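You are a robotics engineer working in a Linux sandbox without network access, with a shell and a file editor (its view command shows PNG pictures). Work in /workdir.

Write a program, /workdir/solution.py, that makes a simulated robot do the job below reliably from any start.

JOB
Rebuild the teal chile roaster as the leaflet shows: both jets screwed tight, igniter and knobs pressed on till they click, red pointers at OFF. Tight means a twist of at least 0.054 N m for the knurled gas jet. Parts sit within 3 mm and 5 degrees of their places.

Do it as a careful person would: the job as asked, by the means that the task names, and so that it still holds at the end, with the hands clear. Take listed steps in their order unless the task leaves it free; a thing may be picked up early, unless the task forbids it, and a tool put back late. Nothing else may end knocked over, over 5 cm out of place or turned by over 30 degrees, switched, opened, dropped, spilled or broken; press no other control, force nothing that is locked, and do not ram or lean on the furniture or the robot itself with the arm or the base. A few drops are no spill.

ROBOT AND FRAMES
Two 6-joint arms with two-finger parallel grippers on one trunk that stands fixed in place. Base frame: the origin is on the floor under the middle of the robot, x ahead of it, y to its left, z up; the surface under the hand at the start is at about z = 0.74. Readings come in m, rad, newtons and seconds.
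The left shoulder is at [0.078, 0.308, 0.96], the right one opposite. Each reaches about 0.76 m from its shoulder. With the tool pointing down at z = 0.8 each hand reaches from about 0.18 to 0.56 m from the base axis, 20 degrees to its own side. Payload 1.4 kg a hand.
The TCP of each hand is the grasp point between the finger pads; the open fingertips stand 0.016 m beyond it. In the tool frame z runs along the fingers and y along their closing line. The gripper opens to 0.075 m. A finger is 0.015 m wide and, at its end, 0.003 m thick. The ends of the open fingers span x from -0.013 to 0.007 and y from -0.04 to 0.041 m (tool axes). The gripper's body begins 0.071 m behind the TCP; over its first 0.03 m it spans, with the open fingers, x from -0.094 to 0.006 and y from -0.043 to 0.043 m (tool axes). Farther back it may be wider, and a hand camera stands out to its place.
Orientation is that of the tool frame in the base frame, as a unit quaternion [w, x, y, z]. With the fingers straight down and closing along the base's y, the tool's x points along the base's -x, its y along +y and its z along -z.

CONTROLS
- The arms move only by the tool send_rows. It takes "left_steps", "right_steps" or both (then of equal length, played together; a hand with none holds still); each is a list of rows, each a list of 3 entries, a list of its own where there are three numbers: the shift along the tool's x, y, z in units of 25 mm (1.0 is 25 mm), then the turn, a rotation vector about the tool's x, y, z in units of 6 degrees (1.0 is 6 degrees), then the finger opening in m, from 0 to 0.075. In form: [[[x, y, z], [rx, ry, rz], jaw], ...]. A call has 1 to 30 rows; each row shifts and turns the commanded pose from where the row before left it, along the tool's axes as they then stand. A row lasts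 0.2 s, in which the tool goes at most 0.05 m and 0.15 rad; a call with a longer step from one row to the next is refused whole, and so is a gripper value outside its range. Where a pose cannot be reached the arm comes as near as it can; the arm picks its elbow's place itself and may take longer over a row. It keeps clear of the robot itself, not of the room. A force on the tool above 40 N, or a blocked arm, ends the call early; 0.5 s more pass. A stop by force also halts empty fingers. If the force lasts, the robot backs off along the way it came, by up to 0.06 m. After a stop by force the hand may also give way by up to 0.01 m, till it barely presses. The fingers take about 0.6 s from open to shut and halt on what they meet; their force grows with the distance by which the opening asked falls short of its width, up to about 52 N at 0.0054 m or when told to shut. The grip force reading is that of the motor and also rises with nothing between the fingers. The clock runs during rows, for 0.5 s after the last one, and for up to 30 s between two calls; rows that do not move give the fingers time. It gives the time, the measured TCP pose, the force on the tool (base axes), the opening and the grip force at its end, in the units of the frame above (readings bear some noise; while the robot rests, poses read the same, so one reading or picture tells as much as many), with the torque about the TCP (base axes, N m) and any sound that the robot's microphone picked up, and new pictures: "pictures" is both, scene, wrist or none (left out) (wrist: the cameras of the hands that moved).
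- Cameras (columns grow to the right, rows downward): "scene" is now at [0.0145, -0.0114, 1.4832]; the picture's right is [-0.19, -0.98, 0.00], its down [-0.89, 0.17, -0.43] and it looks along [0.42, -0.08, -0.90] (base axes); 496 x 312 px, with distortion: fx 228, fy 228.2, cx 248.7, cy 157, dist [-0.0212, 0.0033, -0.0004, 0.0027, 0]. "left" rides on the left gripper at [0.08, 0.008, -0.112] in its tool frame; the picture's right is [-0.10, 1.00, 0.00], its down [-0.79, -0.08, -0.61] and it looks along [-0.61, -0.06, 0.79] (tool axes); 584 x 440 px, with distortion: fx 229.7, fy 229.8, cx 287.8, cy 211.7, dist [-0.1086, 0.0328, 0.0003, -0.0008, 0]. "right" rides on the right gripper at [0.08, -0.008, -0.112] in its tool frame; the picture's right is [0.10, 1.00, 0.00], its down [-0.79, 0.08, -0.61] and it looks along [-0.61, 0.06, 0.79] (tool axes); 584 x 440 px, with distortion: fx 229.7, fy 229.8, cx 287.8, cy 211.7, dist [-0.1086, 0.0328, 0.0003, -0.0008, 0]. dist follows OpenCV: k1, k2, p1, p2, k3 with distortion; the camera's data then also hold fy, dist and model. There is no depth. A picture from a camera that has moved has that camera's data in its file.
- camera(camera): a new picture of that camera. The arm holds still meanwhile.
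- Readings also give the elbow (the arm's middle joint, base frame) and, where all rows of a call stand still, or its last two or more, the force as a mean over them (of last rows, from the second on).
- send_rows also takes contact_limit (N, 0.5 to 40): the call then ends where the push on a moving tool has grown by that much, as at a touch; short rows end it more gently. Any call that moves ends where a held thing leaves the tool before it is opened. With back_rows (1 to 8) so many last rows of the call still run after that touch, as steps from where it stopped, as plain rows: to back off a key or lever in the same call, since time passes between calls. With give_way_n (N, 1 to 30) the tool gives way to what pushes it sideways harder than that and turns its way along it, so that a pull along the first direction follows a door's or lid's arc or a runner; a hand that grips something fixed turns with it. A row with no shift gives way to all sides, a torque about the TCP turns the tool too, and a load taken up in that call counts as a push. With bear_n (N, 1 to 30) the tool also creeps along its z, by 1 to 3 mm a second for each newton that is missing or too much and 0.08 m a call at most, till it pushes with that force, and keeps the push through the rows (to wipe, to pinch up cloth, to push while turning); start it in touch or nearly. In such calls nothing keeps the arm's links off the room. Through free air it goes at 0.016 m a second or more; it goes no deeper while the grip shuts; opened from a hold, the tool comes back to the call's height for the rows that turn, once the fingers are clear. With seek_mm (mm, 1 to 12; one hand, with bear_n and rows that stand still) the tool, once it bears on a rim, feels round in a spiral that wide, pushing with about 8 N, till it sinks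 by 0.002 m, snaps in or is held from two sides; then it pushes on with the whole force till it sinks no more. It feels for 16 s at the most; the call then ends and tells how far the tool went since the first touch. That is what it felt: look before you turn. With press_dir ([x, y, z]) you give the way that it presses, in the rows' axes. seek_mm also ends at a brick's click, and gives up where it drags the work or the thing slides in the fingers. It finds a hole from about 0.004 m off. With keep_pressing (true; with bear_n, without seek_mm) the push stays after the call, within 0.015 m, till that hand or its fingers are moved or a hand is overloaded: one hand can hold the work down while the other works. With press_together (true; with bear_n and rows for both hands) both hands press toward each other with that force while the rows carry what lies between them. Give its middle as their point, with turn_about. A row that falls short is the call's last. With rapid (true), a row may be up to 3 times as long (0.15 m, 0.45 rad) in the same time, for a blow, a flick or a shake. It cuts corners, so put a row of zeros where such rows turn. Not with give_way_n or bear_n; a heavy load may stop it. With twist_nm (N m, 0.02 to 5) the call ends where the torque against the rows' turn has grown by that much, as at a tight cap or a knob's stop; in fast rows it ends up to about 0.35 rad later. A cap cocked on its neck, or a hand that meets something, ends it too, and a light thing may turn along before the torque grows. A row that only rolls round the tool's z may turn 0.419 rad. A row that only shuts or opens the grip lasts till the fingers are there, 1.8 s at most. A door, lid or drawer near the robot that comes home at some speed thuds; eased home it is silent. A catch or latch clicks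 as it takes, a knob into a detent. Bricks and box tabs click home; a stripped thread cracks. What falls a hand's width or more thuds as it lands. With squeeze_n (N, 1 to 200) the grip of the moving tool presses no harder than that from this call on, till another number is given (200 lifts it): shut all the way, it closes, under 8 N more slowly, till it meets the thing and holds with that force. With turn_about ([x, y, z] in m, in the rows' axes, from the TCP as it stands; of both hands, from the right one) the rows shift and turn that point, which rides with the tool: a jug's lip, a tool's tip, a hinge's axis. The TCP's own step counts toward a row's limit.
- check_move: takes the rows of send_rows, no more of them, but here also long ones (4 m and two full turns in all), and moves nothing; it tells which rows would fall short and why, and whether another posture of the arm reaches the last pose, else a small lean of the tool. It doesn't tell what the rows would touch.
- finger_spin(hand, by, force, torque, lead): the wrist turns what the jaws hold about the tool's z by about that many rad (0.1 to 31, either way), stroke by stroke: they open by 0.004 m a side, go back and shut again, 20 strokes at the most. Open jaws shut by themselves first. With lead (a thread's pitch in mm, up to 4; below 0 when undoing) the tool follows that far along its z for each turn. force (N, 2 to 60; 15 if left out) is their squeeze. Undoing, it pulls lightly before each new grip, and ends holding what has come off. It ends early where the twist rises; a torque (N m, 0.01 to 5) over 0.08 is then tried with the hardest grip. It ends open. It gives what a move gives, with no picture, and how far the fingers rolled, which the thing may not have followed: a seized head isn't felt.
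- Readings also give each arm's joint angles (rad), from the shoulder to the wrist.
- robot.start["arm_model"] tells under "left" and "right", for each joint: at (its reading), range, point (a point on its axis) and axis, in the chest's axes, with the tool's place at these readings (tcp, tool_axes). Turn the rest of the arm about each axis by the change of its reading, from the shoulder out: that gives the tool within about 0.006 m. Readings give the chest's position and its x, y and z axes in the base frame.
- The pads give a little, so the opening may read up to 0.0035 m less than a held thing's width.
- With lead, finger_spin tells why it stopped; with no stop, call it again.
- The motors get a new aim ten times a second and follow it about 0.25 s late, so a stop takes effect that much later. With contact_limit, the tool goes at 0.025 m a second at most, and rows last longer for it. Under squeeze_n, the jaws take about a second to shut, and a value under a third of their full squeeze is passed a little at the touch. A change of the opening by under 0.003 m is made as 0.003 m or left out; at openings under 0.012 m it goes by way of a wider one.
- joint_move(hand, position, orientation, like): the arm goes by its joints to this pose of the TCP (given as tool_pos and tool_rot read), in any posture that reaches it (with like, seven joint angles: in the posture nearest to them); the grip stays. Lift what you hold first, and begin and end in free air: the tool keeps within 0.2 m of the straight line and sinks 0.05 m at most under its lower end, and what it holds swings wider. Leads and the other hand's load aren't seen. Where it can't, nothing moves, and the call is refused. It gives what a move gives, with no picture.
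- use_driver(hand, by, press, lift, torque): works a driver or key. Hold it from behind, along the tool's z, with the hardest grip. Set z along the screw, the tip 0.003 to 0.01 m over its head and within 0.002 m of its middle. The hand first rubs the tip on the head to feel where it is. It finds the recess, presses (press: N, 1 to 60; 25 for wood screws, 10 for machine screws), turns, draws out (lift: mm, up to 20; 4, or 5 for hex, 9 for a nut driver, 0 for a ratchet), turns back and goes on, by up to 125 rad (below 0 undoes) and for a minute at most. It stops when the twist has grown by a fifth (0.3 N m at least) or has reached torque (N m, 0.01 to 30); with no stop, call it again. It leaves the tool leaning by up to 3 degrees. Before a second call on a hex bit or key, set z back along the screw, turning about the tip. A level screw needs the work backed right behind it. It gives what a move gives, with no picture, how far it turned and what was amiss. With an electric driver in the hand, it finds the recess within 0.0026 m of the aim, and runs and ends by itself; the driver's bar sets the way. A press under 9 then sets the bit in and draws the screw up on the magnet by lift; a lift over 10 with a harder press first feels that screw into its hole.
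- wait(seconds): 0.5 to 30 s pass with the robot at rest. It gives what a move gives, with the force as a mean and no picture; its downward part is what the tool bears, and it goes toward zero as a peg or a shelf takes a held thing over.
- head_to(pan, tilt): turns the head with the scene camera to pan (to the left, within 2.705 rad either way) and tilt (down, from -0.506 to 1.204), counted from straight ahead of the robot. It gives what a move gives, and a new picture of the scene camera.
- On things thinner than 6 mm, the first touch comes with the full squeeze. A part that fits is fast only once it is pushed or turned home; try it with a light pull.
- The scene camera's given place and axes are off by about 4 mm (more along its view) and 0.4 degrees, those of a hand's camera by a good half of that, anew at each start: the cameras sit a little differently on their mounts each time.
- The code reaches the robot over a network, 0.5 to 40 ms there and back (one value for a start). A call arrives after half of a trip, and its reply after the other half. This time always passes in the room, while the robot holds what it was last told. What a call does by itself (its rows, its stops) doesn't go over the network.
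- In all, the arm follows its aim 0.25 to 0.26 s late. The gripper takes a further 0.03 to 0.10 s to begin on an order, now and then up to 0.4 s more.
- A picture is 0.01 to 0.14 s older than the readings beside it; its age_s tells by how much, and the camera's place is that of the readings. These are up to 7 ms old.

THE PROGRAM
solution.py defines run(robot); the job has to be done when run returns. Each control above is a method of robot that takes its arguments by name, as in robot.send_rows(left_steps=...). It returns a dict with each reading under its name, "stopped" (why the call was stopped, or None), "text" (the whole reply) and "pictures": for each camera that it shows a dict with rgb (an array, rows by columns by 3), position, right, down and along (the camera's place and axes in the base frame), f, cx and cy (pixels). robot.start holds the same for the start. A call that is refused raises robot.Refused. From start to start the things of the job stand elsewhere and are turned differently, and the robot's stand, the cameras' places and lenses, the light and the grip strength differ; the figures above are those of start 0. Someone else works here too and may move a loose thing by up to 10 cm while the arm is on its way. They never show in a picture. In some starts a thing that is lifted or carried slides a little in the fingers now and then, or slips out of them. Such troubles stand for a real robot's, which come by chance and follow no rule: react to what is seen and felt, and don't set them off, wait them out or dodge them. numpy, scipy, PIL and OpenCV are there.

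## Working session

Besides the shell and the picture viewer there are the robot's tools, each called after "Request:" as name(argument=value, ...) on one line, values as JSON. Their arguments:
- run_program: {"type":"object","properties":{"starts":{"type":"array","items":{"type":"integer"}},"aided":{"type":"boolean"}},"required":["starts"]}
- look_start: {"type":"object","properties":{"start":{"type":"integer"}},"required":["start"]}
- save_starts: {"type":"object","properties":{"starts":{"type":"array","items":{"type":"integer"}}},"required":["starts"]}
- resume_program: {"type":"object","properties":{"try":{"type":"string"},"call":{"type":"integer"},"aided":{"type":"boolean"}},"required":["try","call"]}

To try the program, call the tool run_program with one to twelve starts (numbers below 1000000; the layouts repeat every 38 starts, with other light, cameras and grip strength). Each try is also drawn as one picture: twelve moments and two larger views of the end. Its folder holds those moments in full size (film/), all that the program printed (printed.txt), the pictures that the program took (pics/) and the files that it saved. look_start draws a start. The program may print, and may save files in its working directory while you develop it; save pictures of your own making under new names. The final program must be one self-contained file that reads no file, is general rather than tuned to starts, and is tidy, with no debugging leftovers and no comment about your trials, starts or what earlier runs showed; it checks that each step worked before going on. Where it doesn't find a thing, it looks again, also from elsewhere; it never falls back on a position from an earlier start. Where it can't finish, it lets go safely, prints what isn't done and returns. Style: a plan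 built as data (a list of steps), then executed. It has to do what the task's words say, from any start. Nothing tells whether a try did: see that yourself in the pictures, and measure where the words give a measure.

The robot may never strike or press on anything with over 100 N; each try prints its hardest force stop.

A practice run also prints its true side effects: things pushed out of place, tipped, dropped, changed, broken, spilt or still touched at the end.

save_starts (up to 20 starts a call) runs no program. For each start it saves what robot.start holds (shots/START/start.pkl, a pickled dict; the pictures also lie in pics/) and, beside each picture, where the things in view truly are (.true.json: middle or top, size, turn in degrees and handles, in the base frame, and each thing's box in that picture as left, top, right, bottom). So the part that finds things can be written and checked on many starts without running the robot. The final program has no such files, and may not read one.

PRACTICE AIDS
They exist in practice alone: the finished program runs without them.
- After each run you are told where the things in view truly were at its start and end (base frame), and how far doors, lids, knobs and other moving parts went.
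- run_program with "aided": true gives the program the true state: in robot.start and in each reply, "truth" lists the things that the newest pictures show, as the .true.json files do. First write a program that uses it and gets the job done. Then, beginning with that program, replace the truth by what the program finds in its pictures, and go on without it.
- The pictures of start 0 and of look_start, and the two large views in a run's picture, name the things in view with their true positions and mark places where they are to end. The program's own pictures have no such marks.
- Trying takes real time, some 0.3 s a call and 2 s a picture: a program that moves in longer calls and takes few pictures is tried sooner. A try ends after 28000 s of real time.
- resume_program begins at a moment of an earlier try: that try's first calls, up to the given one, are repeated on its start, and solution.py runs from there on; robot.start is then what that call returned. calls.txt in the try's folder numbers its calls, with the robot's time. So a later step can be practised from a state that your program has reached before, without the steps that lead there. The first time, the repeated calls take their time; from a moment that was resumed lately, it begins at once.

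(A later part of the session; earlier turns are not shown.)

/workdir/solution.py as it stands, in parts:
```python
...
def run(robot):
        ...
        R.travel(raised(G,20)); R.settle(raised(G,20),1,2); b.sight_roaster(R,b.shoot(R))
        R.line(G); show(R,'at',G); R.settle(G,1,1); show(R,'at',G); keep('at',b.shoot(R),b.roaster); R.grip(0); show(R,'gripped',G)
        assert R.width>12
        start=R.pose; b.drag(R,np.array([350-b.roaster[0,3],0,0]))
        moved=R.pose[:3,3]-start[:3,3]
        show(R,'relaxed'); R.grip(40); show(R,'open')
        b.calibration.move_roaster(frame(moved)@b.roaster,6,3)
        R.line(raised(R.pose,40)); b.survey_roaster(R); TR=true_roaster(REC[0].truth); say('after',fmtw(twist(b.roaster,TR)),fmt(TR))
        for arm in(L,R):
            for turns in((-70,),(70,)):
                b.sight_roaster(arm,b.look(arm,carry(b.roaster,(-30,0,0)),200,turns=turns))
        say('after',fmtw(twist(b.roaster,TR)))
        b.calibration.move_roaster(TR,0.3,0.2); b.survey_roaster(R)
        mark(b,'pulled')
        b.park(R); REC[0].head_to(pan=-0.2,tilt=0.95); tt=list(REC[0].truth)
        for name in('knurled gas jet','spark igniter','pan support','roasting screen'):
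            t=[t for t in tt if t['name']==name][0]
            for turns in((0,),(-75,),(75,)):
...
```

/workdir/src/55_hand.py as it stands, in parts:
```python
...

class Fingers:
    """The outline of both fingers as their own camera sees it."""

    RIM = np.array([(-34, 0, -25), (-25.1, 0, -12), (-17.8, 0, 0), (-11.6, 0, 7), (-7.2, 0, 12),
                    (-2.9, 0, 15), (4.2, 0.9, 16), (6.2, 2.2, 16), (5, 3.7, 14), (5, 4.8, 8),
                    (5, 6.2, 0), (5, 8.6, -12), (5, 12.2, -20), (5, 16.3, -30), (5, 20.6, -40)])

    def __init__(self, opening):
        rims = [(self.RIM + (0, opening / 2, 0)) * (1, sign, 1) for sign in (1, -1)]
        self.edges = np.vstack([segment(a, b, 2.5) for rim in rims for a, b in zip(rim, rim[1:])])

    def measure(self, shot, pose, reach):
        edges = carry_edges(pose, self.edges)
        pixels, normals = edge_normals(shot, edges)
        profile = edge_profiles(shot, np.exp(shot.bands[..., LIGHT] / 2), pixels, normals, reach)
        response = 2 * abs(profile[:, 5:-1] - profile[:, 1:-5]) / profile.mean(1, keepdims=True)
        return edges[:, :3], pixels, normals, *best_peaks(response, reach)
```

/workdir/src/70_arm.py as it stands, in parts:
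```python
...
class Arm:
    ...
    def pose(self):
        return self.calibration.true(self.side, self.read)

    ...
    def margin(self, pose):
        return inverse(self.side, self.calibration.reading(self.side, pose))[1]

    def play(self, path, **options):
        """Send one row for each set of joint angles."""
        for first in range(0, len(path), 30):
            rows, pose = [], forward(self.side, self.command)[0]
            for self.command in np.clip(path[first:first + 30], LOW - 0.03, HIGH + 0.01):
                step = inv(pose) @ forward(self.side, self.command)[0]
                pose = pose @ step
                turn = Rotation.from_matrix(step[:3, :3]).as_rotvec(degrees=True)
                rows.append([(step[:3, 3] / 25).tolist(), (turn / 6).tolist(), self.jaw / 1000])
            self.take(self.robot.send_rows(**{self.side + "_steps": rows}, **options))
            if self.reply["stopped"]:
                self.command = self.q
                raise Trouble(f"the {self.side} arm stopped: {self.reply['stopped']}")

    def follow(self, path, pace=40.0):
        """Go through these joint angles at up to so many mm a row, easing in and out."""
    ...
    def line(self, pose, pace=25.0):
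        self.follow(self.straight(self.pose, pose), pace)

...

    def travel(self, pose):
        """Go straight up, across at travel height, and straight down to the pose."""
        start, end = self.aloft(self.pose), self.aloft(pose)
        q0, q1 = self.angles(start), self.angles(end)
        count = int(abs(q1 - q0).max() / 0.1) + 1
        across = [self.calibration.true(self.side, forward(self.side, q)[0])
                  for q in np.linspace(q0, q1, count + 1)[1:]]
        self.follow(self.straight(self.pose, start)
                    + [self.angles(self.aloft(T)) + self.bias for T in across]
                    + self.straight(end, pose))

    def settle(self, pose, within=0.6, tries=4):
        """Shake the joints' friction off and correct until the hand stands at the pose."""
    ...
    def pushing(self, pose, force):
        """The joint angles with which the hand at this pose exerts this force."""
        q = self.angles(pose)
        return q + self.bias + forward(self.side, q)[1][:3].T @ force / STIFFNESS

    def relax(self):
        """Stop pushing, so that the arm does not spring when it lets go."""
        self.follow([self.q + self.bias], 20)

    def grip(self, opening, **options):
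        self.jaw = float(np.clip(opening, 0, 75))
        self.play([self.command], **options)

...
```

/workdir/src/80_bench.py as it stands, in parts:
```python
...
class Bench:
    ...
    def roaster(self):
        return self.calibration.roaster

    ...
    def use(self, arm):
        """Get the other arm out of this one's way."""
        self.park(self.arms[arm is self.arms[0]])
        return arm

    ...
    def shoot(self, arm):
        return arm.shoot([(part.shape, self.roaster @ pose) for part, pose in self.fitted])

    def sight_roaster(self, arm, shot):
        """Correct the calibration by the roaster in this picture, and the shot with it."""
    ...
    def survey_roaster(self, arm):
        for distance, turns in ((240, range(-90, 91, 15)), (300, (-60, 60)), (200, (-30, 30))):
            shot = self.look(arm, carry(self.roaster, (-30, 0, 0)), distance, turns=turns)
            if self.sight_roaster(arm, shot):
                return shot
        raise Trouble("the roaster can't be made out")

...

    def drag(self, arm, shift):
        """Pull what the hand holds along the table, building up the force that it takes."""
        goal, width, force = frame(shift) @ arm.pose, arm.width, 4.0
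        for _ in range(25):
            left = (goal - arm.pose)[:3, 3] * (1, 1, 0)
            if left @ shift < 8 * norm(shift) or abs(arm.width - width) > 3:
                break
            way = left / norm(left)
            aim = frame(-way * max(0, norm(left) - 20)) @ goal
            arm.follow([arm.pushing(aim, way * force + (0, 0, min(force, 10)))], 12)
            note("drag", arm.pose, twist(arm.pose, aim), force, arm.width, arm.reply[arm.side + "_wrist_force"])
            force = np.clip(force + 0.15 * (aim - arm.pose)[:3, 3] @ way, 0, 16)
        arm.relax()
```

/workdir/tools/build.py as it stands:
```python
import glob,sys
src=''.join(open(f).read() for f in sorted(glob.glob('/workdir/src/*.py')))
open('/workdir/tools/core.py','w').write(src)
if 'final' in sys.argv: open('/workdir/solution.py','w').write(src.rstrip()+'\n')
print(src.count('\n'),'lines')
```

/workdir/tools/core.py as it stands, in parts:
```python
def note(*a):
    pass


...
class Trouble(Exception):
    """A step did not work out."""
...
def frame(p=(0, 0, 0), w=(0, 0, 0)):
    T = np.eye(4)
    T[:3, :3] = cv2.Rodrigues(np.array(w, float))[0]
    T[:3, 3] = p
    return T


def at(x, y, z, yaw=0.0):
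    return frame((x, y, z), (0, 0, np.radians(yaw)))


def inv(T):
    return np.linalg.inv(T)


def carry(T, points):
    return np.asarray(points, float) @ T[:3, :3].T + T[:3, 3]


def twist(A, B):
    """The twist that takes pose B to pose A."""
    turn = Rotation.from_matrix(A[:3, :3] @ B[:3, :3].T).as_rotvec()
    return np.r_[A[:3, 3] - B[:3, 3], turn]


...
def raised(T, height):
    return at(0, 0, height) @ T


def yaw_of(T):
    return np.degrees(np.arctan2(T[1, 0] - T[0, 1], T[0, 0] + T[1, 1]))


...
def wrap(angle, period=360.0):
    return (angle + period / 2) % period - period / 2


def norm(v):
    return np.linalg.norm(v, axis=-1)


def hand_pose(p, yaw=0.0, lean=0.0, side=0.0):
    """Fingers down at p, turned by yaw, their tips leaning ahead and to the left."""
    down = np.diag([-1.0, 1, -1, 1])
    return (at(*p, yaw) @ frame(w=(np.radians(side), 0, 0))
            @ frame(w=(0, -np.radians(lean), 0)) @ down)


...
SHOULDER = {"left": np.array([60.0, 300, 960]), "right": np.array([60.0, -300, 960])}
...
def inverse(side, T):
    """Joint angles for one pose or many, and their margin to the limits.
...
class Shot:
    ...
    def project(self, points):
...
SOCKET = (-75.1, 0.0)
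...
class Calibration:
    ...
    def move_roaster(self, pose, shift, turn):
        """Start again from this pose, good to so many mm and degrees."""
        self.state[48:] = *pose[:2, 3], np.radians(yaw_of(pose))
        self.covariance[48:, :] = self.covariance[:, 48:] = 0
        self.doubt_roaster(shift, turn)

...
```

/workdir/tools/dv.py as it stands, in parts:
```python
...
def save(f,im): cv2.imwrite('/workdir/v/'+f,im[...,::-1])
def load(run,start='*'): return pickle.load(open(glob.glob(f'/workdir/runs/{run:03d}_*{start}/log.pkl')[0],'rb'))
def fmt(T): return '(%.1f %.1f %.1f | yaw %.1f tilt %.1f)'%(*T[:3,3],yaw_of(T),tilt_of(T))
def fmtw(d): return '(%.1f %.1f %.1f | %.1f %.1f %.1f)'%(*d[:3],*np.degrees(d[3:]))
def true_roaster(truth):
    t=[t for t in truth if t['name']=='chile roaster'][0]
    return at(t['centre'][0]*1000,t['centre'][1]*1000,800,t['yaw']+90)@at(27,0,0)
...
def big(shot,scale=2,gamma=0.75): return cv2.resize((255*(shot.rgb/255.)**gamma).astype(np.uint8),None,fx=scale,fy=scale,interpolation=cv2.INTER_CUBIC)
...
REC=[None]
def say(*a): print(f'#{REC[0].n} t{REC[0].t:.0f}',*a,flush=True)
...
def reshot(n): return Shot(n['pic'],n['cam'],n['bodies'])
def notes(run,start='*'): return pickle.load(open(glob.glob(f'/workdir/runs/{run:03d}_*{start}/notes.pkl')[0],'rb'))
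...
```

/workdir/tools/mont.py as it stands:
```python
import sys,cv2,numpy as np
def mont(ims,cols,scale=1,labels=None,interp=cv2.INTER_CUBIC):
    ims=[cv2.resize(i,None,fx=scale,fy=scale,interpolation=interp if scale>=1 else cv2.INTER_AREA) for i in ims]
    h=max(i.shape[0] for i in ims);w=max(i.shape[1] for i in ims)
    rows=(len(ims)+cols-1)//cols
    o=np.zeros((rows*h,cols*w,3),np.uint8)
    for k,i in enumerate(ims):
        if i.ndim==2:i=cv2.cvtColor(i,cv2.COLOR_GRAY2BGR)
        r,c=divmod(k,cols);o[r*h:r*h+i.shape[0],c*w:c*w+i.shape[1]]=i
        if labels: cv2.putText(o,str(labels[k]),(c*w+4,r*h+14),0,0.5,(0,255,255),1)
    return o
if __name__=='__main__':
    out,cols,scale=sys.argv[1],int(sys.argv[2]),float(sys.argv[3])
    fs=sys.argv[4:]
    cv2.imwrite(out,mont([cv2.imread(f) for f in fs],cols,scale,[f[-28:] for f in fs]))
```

```bash
cd /workdir; head -22 runs/013_start2/printed.txt | cut -c1-150; tail -3 runs/013_start2/calls.txt; head -3 runs/013_start2/calls.txt
```

```text
#26 t44 lean 21
#29 t49 roaster (600.2 0.4 801.3 | yaw 0.0 tilt 0.1) score 0.75 n 354 (-0.0 0.4 1.3 | 0.0 0.1 0.0)
#30 t50 at right (522.4 -2.0 821.4 | yaw 43.5 tilt 21.3) err (0.2 0.8 2.8 | 0.0 -0.4 0.0) F [4.3 1.4 1.4] Fk [16.   9.5  2.4] Tz 0.05 w 31.9 g 0.0
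#31 t52 at right (522.4 -2.7 818.3 | yaw 44.2 tilt 21.0) err (0.2 0.1 -0.3 | -0.1 -0.1 -0.2) F [ 0.9 -0.4  0.1] Fk [0.2 0.1 0.1] Tz -0.02 w 31.9 g 0.1
#33 t53 gripped right (522.4 -2.6 818.2 | yaw 44.0 tilt 21.1) err (0.2 0.3 -0.4 | -0.0 -0.2 -0.3) F [1.3 1.3 0.2] Fk [10.4  6.3  2.1] Tz -0.05 w 17.9 
#34 t55 drag (518.3 -1.9 818.9 | yaw 42.1 tilt 24.6) (15.9 0.7 0.7 | 2.2 -2.8 0.1) 4.00 17.90 [15.5, 3.2, -5.1]
#35 t57 drag (517.4 -1.8 818.9 | yaw 41.0 tilt 25.1) (19.1 0.1 0.7 | 2.3 -3.3 -0.2) 6.39 17.90 [15.0, 1.2, -7.3]
#36 t58 drag (516.2 -1.5 819.8 | yaw 41.5 tilt 25.1) (18.8 0.4 1.6 | 2.4 -3.2 -0.3) 9.25 17.90 [25.9, 7.0, -10.8]
#37 t59 drag (505.5 -1.9 819.6 | yaw 44.0 tilt 23.3) (9.3 -0.3 1.4 | 1.6 -1.5 -0.7) 12.07 17.90 [17.5, 2.1, -9.4]
#38 t61 drag (493.0 -2.5 819.5 | yaw 44.2 tilt 22.9) (7.5 -0.6 1.3 | 1.4 -1.1 -1.0) 13.46 17.90 [15.8, 0.2, -8.0]
#39 t62 drag (477.0 -3.4 819.2 | yaw 44.8 tilt 22.0) (4.0 -0.8 1.0 | 0.8 -0.4 -0.8) 14.60 17.90 [13.0, -1.5, -8.5]
#40 t64 drag (463.1 -3.0 820.5 | yaw 44.7 tilt 22.5) (6.1 0.3 2.2 | 1.2 -0.8 -0.8) 15.19 17.90 [23.9, 4.2, -10.6]
#41 t65 drag (447.3 -3.7 819.9 | yaw 44.7 tilt 22.3) (4.2 -0.7 1.7 | 1.0 -0.7 -0.5) 16.00 17.90 [17.7, 0.0, -8.7]
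#42 t66 drag (431.0 -3.9 820.5 | yaw 44.9 tilt 22.3) (3.7 -0.3 2.3 | 1.0 -0.6 -0.5) 16.00 17.90 [19.1, 1.8, -7.9]
#43 t68 drag (416.9 -4.2 820.3 | yaw 44.8 tilt 22.4) (5.9 -0.5 2.1 | 1.1 -0.7 -0.5) 16.00 17.90 [17.5, 0.7, -7.7]
#44 t69 drag (401.6 -4.2 820.8 | yaw 44.1 tilt 22.2) (4.7 -0.2 2.6 | 0.9 -0.7 -0.5) 16.00 17.90 [17.2, 0.4, -7.5]
#45 t70 drag (388.7 -4.1 820.8 | yaw 43.6 tilt 22.3) (7.1 -0.1 2.6 | 0.9 -0.9 -0.6) 16.00 17.90 [17.0, 0.1, -7.4]
#46 t72 drag (374.1 -4.1 821.2 | yaw 43.8 tilt 22.3) (5.4 -0.3 3.0 | 0.9 -0.9 -0.5) 16.00 17.90 [19.5, 0.7, -8.6]
#47 t73 drag (361.1 -4.2 821.0 | yaw 43.2 tilt 22.4) (6.9 -0.4 2.8 | 0.9 -1.0 -0.5) 16.00 17.60 [19.4, 3.4, -10.1]
#48 t74 drag (348.8 -4.2 821.4 | yaw 41.8 tilt 22.7) (7.7 -0.3 3.2 | 0.9 -1.4 -0.8) 16.00 17.60 [18.7, -0.6, -7.4]
#49 t75 drag (337.8 -4.1 821.6 | yaw 40.8 tilt 22.7) (9.0 -0.3 3.3 | 0.7 -1.4 -0.7) 16.00 17.60 [18.7, -0.1, -7.6]
#50 t77 drag (325.3 -3.8 822.4 | yaw 40.2 tilt 22.9) (7.5 -0.1 4.1 | 0.8 -1.7 -0.8) 16.00 17.90 [19.9, 4.4, -12.1]
52 78.8 s send_rows
53 79.9 s send_rows
54 81.4 s send_rows
1 1.1 s head_to
2 5.5 s send_rows
3 5.6 s camera
```

```bash
cd /workdir; cat > /tmp/a.py <<'E'
import sys; sys.path.insert(0,'/workdir/tools')
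from dv import *
np.set_printoptions(precision=3)
def rd(r):
    T=frame(1000*np.array(r['right_tool_pos'])); T[:3,:3]=Rotation.from_quat(r['right_tool_rot'],scalar_first=True).as_matrix(); return T
for run in(12,13):
    L=load(run); cmd=None
    for n,k,r in L:
        if n!='send_rows' or 'right_steps' not in k: continue
        if cmd is not None:
            for row in k['right_steps']: cmd=cmd@frame(np.array(row[0])*25,np.radians(np.array(row[1])*6))
            d=twist(cmd,rd(r)); print(run,r['time_s'],round(norm(d[:3])),round(np.degrees(norm(d[3:]))),inverse('right',cmd)[0]-inverse('right',rd(r))[0],r['stopped'])
        if len(k['right_steps'])==1 and r['right_width']<0.02: cmd=rd(r)
E
python /tmp/a.py
```

```text
12 55.7 67 13 [ 0.047 -0.007  0.028  0.201  0.048  0.04 ] None
12 57.2 96 20 [ 0.064 -0.007  0.042  0.285  0.085  0.051] None
12 59.6 128 27 [0.081 0.002 0.05  0.381 0.137 0.047] stopped in row 6 (right hand): the arm was blocked; the commanded pose is now the measured one
13 55.3 36 6 [ 0.032 -0.02  -0.01   0.131  0.025  0.032] None
13 56.6 52 9 [ 0.045 -0.034 -0.007  0.176  0.051  0.04 ] None
13 58.0 66 11 [ 0.055 -0.047 -0.008  0.221  0.077  0.046] None
13 59.3 74 13 [ 0.058 -0.042 -0.006  0.242  0.105  0.041] None
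13 60.8 81 15 [ 0.062 -0.039  0.001  0.26   0.122  0.039] None
13 62.3 85 16 [ 0.063 -0.04   0.016  0.257  0.137  0.043] None
13 63.8 90 18 [ 0.066 -0.038  0.022  0.27   0.146  0.047] None
13 65.1 93 19 [ 0.069 -0.031  0.017  0.282  0.157  0.054] None
13 66.5 92 19 [ 0.068 -0.028  0.018  0.275  0.162  0.053] None
13 67.8 94 19 [ 0.072 -0.031  0.025  0.269  0.165  0.056] None
13 69.1 92 18 [ 0.069 -0.029  0.025  0.259  0.173  0.056] None
13 70.4 93 19 [ 0.072 -0.032  0.033  0.251  0.179  0.057] None
13 71.7 90 18 [ 0.07  -0.026  0.025  0.248  0.182  0.058] None
13 73.0 91 18 [ 0.072 -0.027  0.027  0.241  0.188  0.06 ] None
13 74.2 90 19 [ 0.072 -0.024  0.024  0.239  0.199  0.057] None
13 75.3 90 19 [ 0.073 -0.026  0.029  0.227  0.206  0.061] None
13 76.6 88 19 [ 0.069 -0.019  0.021  0.224  0.214  0.058] None
13 77.7 87 18 [ 0.072 -0.019  0.022  0.215  0.216  0.06 ] None
13 78.8 86 18 [ 0.073 -0.021  0.026  0.201  0.221  0.059] None
13 79.9 86 18 [ 0.073 -0.019  0.026  0.194  0.226  0.063] None
13 81.4 2 2 [-0.006  0.009 -0.007  0.014  0.018  0.011] stopped in row 3 (right hand): the held thing left the tool; the commanded pose is now the measured one
```

```bash
cd /workdir; python - <<'E'
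s=open('src/55_hand.py').read()
s=s.replace('''class Fingers:''','''def pinch(point, yaw, lean=0.0, side=0.0):
    """The hand pose whose fingertips just reach down to a point."""
    point = np.add(point, (0, 0, 4.5 * abs(np.sin(np.radians(lean)))))
    return hand_pose(point, yaw, lean, side) @ at(-1.5, 0, -16)


class Fingers:''')
open('src/55_hand.py','w').write(s)
s=open('src/80_bench.py').read()
s=s[:s.index('    def drag(')]+'''    def drag(self, arm, shift):
        """Pull what the hand holds along the table, building up the force that it takes."""
        goal, force = frame(shift) @ arm.pose, 9.0
        for _ in range(14):
            left = (goal - arm.pose)[:3, 3] * (1, 1, 0)
            if left @ shift < 8 * norm(shift):
                break
            way = left / norm(left)
            aim = frame(-way * max(0, norm(left) - 20)) @ goal
            arm.follow([arm.pushing(aim, way * force + (0, 0, 6))], 15)
            force = np.clip(force + 0.15 * (aim - arm.pose)[:3, 3] @ way, 0, 17)
        note("drag", arm.pose, twist(arm.pose, goal), force, arm.width, arm.reply[arm.side + "_wrist_force"])
        arm.relax()

    def roaster_grasp(self, arm):
        """A grasp on the fitting that is nearest to the robot on the roaster's middle line."""
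        yaw, sign = yaw_of(self.roaster), -np.sign(SHOULDER[arm.side][1])
        if abs(yaw) < 90:
            point, yaw, width = (*SOCKET, 1.0), 45 * sign, 18.8
        else:
            point, yaw, width = (42.6, 0, 0.5), wrap(yaw + 180) + 90 * sign, 4.8
        for lean in range(0, 50, 3):
            grasp = pinch(carry(self.roaster, point), yaw, lean)
            if arm.margin(raised(grasp, 20)) > 0.1:
                return inv(self.roaster) @ grasp, width
        raise Trouble("the roaster is out of reach")

    def bring_roaster(self):
        """Slide the roaster straight in, to where upright hands can work on it."""
        arm = self.arms[int(self.roaster[1, 3] < 20)]
        lane = carry(self.roaster, (-32, 0, 0))[1]
        goal = 345 if abs(yaw_of(self.roaster)) < 90 else 320
        for _ in range(7):
            if self.roaster[0, 3] < goal + 15:
                return
            grasp, width = self.roaster_grasp(arm)
            arm.jaw = width + 14
            self.use(arm).travel(raised(self.roaster @ grasp, 20), low=True)
            arm.settle(raised(self.roaster @ grasp, 20), tries=1)
            self.sight_roaster(arm, self.shoot(arm))
            arm.line(self.roaster @ grasp)
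            arm.settle(self.roaster @ grasp, within=1.5, tries=2)
            arm.grip(0, squeeze_n=200)
            start = arm.pose
            if abs(arm.width - width) < 4:
                length = min(100, self.roaster[0, 3] - goal + 4)
                try:
                    self.drag(arm, np.array([-length, np.clip(lane - start[1, 3], -10, 10), 0]))
                except Trouble as trouble:
                    note("drag", trouble)
            self.calibration.move_roaster(frame((arm.pose - start)[:3, 3]) @ self.roaster, 6, 3)
            arm.grip(width + 14)
            arm.line(raised(arm.pose, 35))
            if not self.sight_roaster(arm, self.shoot(arm)):
                self.survey_roaster(arm)
        raise Trouble("the roaster can't be brought within reach")


'''
open('src/80_bench.py','w').write(s)
s=open('src/70_arm.py').read()
s=s.replace('''    def travel(self, pose):
        """Go straight up, across at travel height, and straight down to the pose."""
''','''    def travel(self, pose, low=False):
        """Go straight up, across at travel height, and straight down to the pose."""
        if low and norm(twist(pose, self.pose)[:2]) < 25:
            return self.line(pose)
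''')
s=s.replace('''            if self.reply["stopped"]:
                self.command = self.q
''','''            if self.reply["stopped"]:
                self.command, self.bias = self.q, np.zeros(6)
''')
open('src/70_arm.py','w').write(s)
s=open('solution.py').read()
a=s.index("        sock="); c=s.index("        for arm in(L,R):\n            for turns in((-70,),(70,))")
s=s[:a]+"        b.bring_roaster(); TR=true_roaster(REC[0].truth); R.jaw=75; say('after',fmtw(twist(b.roaster,TR)),fmt(TR))\n"+s[c:]
open('solution.py','w').write(s)
E
python tools/build.py
```

```text
886 lines
```

Request:
resume_program(try="012_start2", call=26, aided=true)

```text
start 2: the program ran to its end; ended at 263 s after 143 calls; force stops 0; side effects: none; picture: runs/014_start2/film.png
truly, at the start (base frame, m): chile roaster middle [0.573, 0.0, 0.779], turned -90.0 degrees; burner body middle [0.647, 0.221, 0.767], turned -90.0 degrees; large flame ring middle [0.647, 0.367, 0.753], turned -90.0 degrees; large flame cover middle [0.498, 0.365, 0.752], turned -90.0 degrees; small flame ring middle [0.53, 0.183, 0.753], turned -90.0 degrees; small flame cover middle [0.53, 0.255, 0.753], turned -90.0 degrees; pan support middle [0.47, -0.274, 0.784], turned -179.0 degrees; pan support middle [0.471, -0.314, 0.784], turned -179.0 degrees; pan support middle [0.472, -0.354, 0.784], turned -179.0 degrees; pan support middle [0.472, -0.394, 0.784], turned -179.0 degrees; roasting screen middle [0.622, -0.3, 0.758], turned -90.0 degrees; knurled gas jet middle [0.427, -0.175, 0.77], turned -89.0 degrees; knurled gas jet middle [0.473, -0.174, 0.77], turned -89.0 degrees; spark igniter middle [0.45, -0.225, 0.769], turned -89.0 degrees; gas knob middle [0.445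, 0.187, 0.76], turned -65.0 degrees; gas knob middle [0.397, 0.273, 0.758], turned -73.0 degrees
truly, at the end (base frame, m): chile roaster middle [0.329, 0.0, 0.779], turned -94.0 degrees; burner body middle [0.647, 0.221, 0.767], turned -90.0 degrees; large flame ring middle [0.647, 0.367, 0.753], turned -90.0 degrees; large flame cover middle [0.498, 0.365, 0.752], turned -90.0 degrees; small flame ring middle [0.53, 0.183, 0.753], turned -90.0 degrees; small flame cover middle [0.53, 0.255, 0.753], turned -90.0 degrees; pan support middle [0.47, -0.274, 0.784], turned -179.0 degrees; pan support middle [0.471, -0.314, 0.784], turned -179.0 degrees; pan support middle [0.472, -0.354, 0.784], turned -179.0 degrees; pan support middle [0.472, -0.394, 0.784], turned -179.0 degrees; roasting screen middle [0.622, -0.3, 0.758], turned -90.0 degrees; knurled gas jet middle [0.427, -0.175, 0.77], turned -89.0 degrees; knurled gas jet middle [0.473, -0.174, 0.77], turned -89.0 degrees; spark igniter middle [0.45, -0.225, 0.769], turned -89.0 degrees; gas knob middle [0.445, 0.187, 0.76], turned -65.0 degrees; gas knob middle [0.397, 0.273, 0.758], turned -73.0 degrees
#29 t49 roaster (599.6 1.0 800.1 | yaw -0.0 tilt 0.2) score 0.72 n 356 (-0.6 0.9 0.1 | 0.1 0.1 -0.0)
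#41 t66 drag (429.3 -0.8 818.5 | yaw 45.6 tilt 25.1) (7.4 -0.8 -0.3 | 0.9 -0.5 -0.7) 17.00 17.90 [18.2, -2.0, 0.2]
#45 t70 roaster (515.6 3.4 798.9 | yaw -1.2 tilt 0.2) score 0.76 n 363 (2.6 0.4 -1.1 | -0.1 0.2 -1.2)
#48 t75 roaster (514.2 0.8 800.8 | yaw -1.2 tilt 0.3) score 0.81 n 340 (-1.7 -2.8 0.8 | -0.0 0.3 0.0)
#62 t93 drag (343.8 0.3 820.1 | yaw 43.7 tilt 10.3) (4.4 0.2 1.4 | 0.7 -0.5 -0.5) 17.00 17.90 [18.3, 0.0, -5.7]
#66 t98 roaster (427.8 0.7 799.9 | yaw -2.7 tilt 0.2) score 0.82 n 348 (1.9 -1.0 -0.1 | 0.2 0.1 -1.5)
#69 t102 roaster (427.3 -1.6 800.7 | yaw -2.8 tilt 0.3) score 0.80 n 333 (-0.5 -2.2 0.7 | -0.1 0.3 -0.1)
#86 t123 drag (281.1 0.8 820.5 | yaw 46.7 tilt 1.5) (13.6 0.8 2.0 | 0.7 -1.1 -0.0) 17.00 17.60 [19.2, 1.5, -4.7]
#90 t128 roaster (362.7 -2.5 800.4 | yaw -3.8 tilt 0.3) score 0.85 n 347 (1.6 -0.4 0.4 | 0.2 0.2 -1.0)
#93 t131 roaster (361.7 -1.7 800.5 | yaw -3.7 tilt 0.1) score 0.82 n 333 (-1.0 1.2 0.5 | 0.1 0.1 0.1)
#101 t143 drag (274.9 0.6 819.4 | yaw 29.8 tilt 1.8) (7.5 0.5 1.4 | 0.8 -1.1 -0.1) 16.83 17.90 [19.9, 2.3, -4.4]
#105 t148 roaster (355.1 -2.2 800.0 | yaw -3.8 tilt 0.2) score 0.84 n 349 (2.3 0.9 -0.0 | 0.2 0.1 0.0)
#105 t148 after (-0.9 -0.5 0.0 | 0.0 0.0 0.2) (355.9 -1.9 800.0 | yaw -4.0 tilt 0.0)
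#109 t158 roaster (353.7 1.8 798.9 | yaw -4.4 tilt 0.4) score 0.66 n 365 (-1.3 4.1 -1.1 | 0.1 0.4 -0.6)
#112 t164 roaster (354.4 -0.4 799.5 | yaw -3.9 tilt 0.3) score 0.82 n 335 (-0.7 0.7 -0.5 | 0.2 0.3 0.2)
#116 t173 roaster (353.3 -1.3 799.3 | yaw -3.8 tilt 0.5) score 0.74 n 331 (-1.8 -0.2 -0.7 | 0.0 0.5 0.2)
#119 t179 roaster (355.3 -2.2 800.2 | yaw -3.9 tilt 0.8) score 0.75 n 373 (0.5 -1.4 0.2 | 0.6 0.5 0.1)
#119 t179 after (-0.9 0.6 0.0 | 0.0 0.0 0.0)
#122 t182 roaster (355.6 -3.1 799.1 | yaw -4.1 tilt 0.3) score 0.88 n 397 (-0.4 -1.2 -0.9 | 0.3 0.1 -0.1)
#122 t182 == checkpoint pulled
```

```bash
cd /workdir; cat > /tmp/a.py <<'E'
import sys; sys.path.insert(0,'/workdir/tools')
from dv import *
N=notes(14); ims=[]
for n in N:
    if n['tag'] in('knurled gas jet','spark igniter'): s=reshot(n); ims.append(big(s,5)[150:950,1050:1850][::1][:,:])
save('a.png',mont(ims,3,0.8))
ims=[]
for n in N:
    if n['tag'] in('pan support','roasting screen'): s=reshot(n); ims.append(big(s,2,0.6)[0:480,260:900])
for n in N:
    if n['tag'] in('hand',): s=reshot(n); im=big(s,2,0.6); ims.append(im[0:480,260:900])
save('b.png',mont(ims,3,1))
E
python /tmp/a.py
```

```text
(no output)
```

View /workdir/v/a.png

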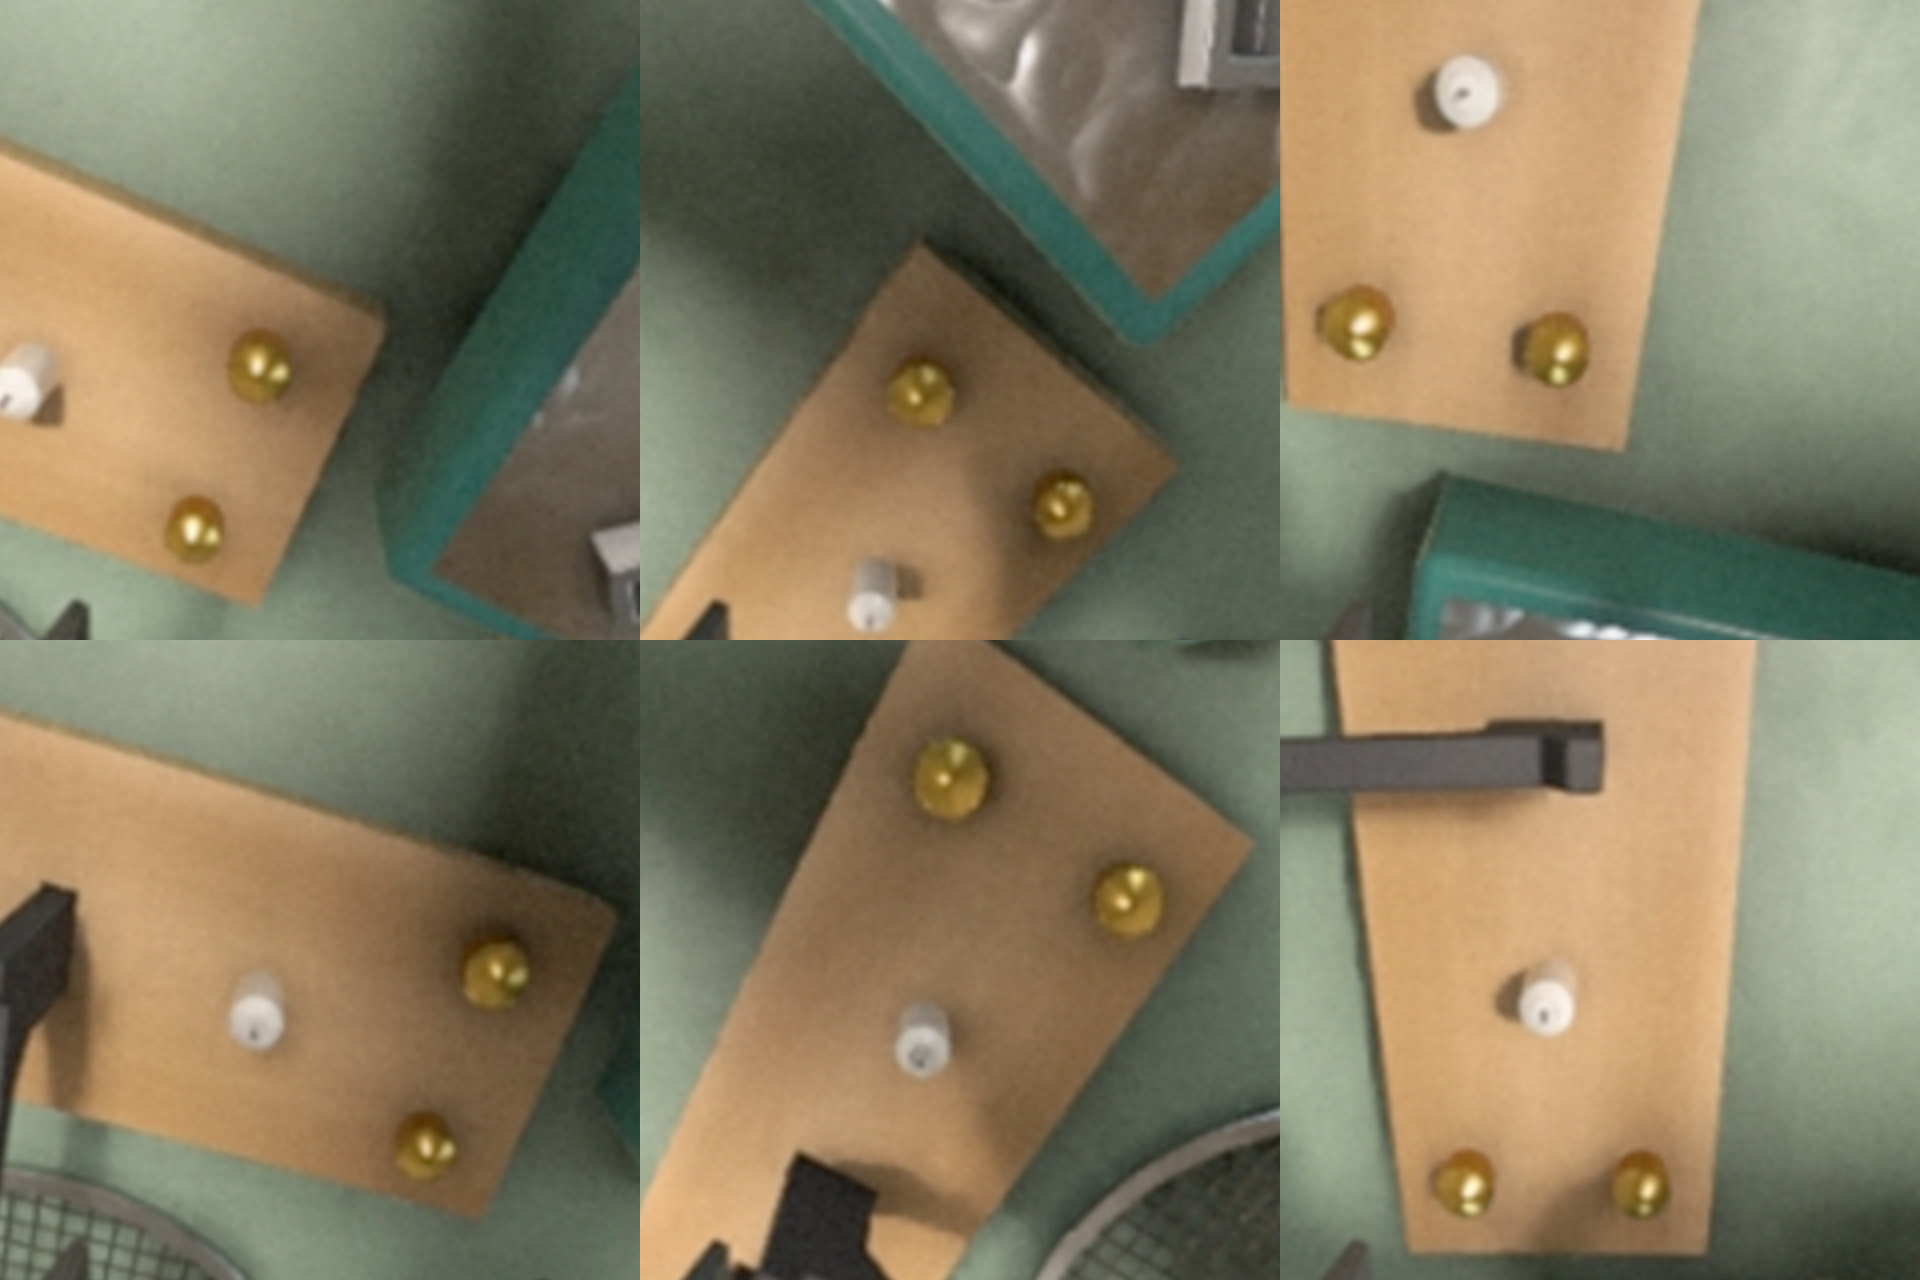

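View /workdir/v/b.png

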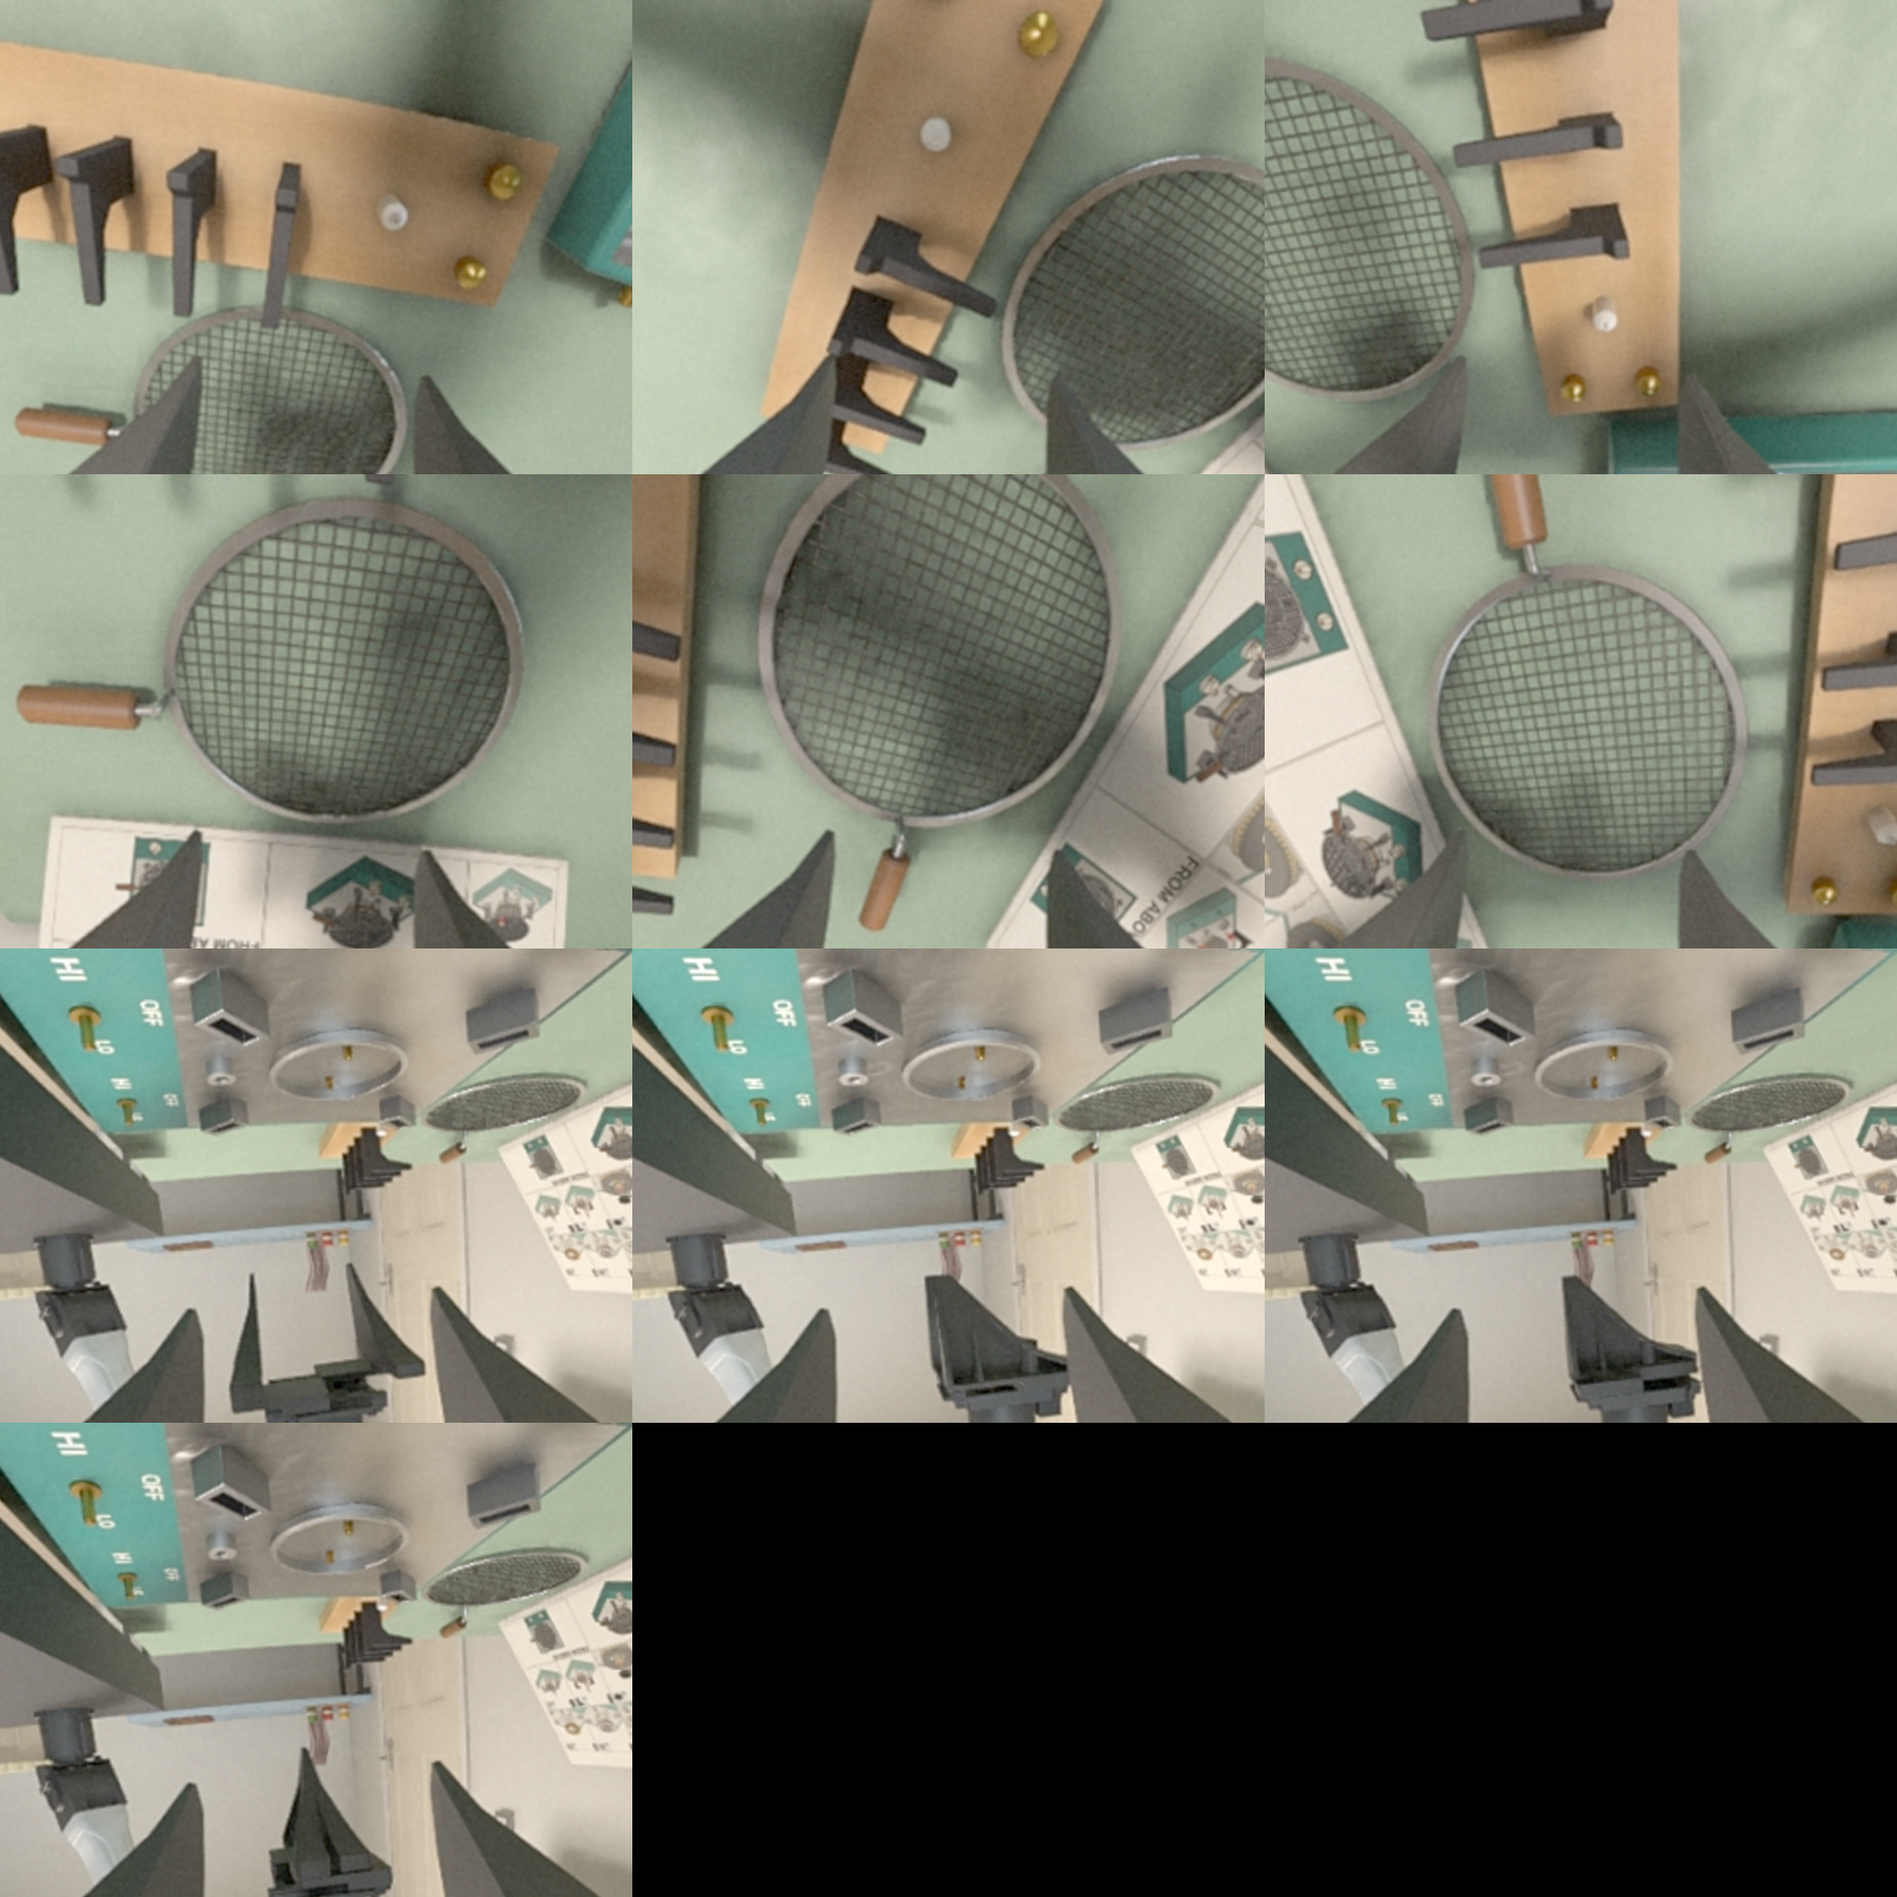

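```bash
cd /workdir; cat >> tools/dv.py <<'E'
def plane(shot,T,xr,yr,res=0.2,step=10,gamma=0.6,vertical=False):
    """picture laid on the x-y plane of T (or its x-z plane), x to the right, y/z up, with a grid"""
    xs=np.arange(xr[0],xr[1],res); ys=np.arange(yr[1],yr[0],-res); X,Y=np.meshgrid(xs,ys)
    P=np.stack([X,0*X,Y] if vertical else [X,Y,0*X],-1)
    im=cv2.remap((255*(shot.rgb/255.)**gamma).astype(np.uint8),shot.project(carry(T,P)).astype(np.float32),None,cv2.INTER_CUBIC); o=im.copy()
    for x in np.arange(np.ceil(xr[0]/step)*step,xr[1],step):
        c=int(round((x-xr[0])/res)); cv2.line(o,(c,0),(c,len(ys)),(0,0,255)); [cv2.putText(k,'%d'%x,(c+1,10),0,.35,(0,0,255)) for k in(o,im)]
    for y in np.arange(np.ceil(yr[0]/step)*step,yr[1],step):
        c=int(round((yr[1]-y)/res)); cv2.line(o,(0,c),(len(xs),c),(0,0,255)); [cv2.putText(k,'%d'%y,(0,c-1),0,.35,(0,0,255)) for k in(o,im)]
    return cv2.addWeighted(im,.75,o,.25,0)
def facing(shot,p):
    """frame at p whose x-z plane faces the camera"""
    d=np.array(p)-shot.eye; return at(*p,np.degrees(np.arctan2(d[1],d[0]))-90)
E
cat > /tmp/a.py <<'E'
import sys; sys.path.insert(0,'/workdir/tools')
from dv import *
N=notes(14); ims=[]
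by=lambda t:[reshot(n) for n in N if n['tag']==t]
S=by('pan support'); H=by('hand')
ims=[plane(S[1],at(470,-274+4,746,1),(-45,45),(0,95),0.18,vertical=True),plane(S[1],at(471,-314+4,746,1),(-45,45),(0,95),0.18,vertical=True),plane(S[0],at(472,-394+4,746,1),(-45,45),(0,95),0.18,vertical=True),plane(H[0],at(470,-274+4,746,1),(-45,45),(0,95),0.18,vertical=True)]
C=by('roasting screen')
ims+=[plane(C[0],at(622,-300,746,0),(-110,110),(-185,110),0.56,20),plane(C[0],at(622,-300,766,0),(-45,45),(-185,-90),0.18),plane(C[2],at(622,-300,766,0),(-45,45),(-185,-90),0.18)]
n=[n for n in N if n['tag']=='hand'][2]
ims+=[plane(H[2],n['pose'],(-110,30),(-110,30),0.28,vertical=True)]
save('a.png',mont(ims,4))
for t in N[-5]['truth']: print(t)
E
python /tmp/a.py
```

```text
{'name': 'chile roaster', 'centre': [0.329, 0.0, 0.779], 'size': [0.25, 0.296, 0.077], 'yaw': -94.0, 'tilt': 0, 'foot_top_z': [0.74, 0.817]}
{'name': 'burner body', 'centre': [0.647, 0.221, 0.767], 'size': [0.112, 0.112, 0.043], 'yaw': -90.0, 'tilt': 0, 'foot_top_z': [0.746, 0.789]}
{'name': 'large flame ring', 'centre': [0.647, 0.367, 0.753], 'size': [0.112, 0.112, 0.014], 'yaw': -90.0, 'tilt': 0, 'foot_top_z': [0.746, 0.76]}
{'name': 'large flame cover', 'centre': [0.498, 0.365, 0.752], 'size': [0.12, 0.12, 0.012], 'yaw': -90.0, 'tilt': 0, 'foot_top_z': [0.746, 0.758]}
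{'name': 'small flame ring', 'centre': [0.53, 0.183, 0.753], 'size': [0.038, 0.036, 0.014], 'yaw': -90.0, 'tilt': 0, 'foot_top_z': [0.746, 0.76]}
{'name': 'small flame cover', 'centre': [0.53, 0.255, 0.753], 'size': [0.044, 0.044, 0.014], 'yaw': -90.0, 'tilt': 0, 'foot_top_z': [0.746, 0.76]}
{'name': 'pan support', 'centre': [0.47, -0.274, 0.784], 'size': [0.062, 0.008, 0.077], 'yaw': -179.0, 'tilt': 0, 'foot_top_z': [0.746, 0.823]}
{'name': 'pan support', 'centre': [0.471, -0.314, 0.784], 'size': [0.062, 0.008, 0.077], 'yaw': -179.0, 'tilt': 0, 'foot_top_z': [0.746, 0.823]}
{'name': 'pan support', 'centre': [0.472, -0.354, 0.784], 'size': [0.062, 0.008, 0.077], 'yaw': -179.0, 'tilt': 0, 'foot_top_z': [0.746, 0.823]}
{'name': 'pan support', 'centre': [0.472, -0.394, 0.784], 'size': [0.062, 0.008, 0.077], 'yaw': -179.0, 'tilt': 0, 'foot_top_z': [0.746, 0.823]}
{'name': 'roasting screen', 'centre': [0.622, -0.3, 0.758], 'size': [0.272, 0.2, 0.036], 'yaw': -90.0, 'tilt': 0, 'foot_top_z': [0.74, 0.776], 'handles': [[0.622, -0.399, 0.766]]}
{'name': 'knurled gas jet', 'centre': [0.427, -0.175, 0.77], 'size': [0.015, 0.015, 0.016], 'yaw': -89.0, 'tilt': 0, 'foot_top_z': [0.762, 0.777]}
{'name': 'knurled gas jet', 'centre': [0.473, -0.174, 0.77], 'size': [0.015, 0.015, 0.016], 'yaw': -89.0, 'tilt': 0, 'foot_top_z': [0.762, 0.777]}
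{'name': 'spark igniter', 'centre': [0.45, -0.225, 0.769], 'size': [0.012, 0.012, 0.032], 'yaw': -89.0, 'tilt': 0, 'foot_top_z': [0.753, 0.785]}
{'name': 'gas knob', 'centre': [0.445, 0.187, 0.76], 'size': [0.04, 0.038, 0.028], 'yaw': -65.0, 'tilt': 0, 'foot_top_z': [0.746, 0.774]}
{'name': 'gas knob', 'centre': [0.397, 0.273, 0.758], 'size': [0.04, 0.038, 0.028], 'yaw': -73.0, 'tilt': 12, 'foot_top_z': [0.739, 0.776]}
```

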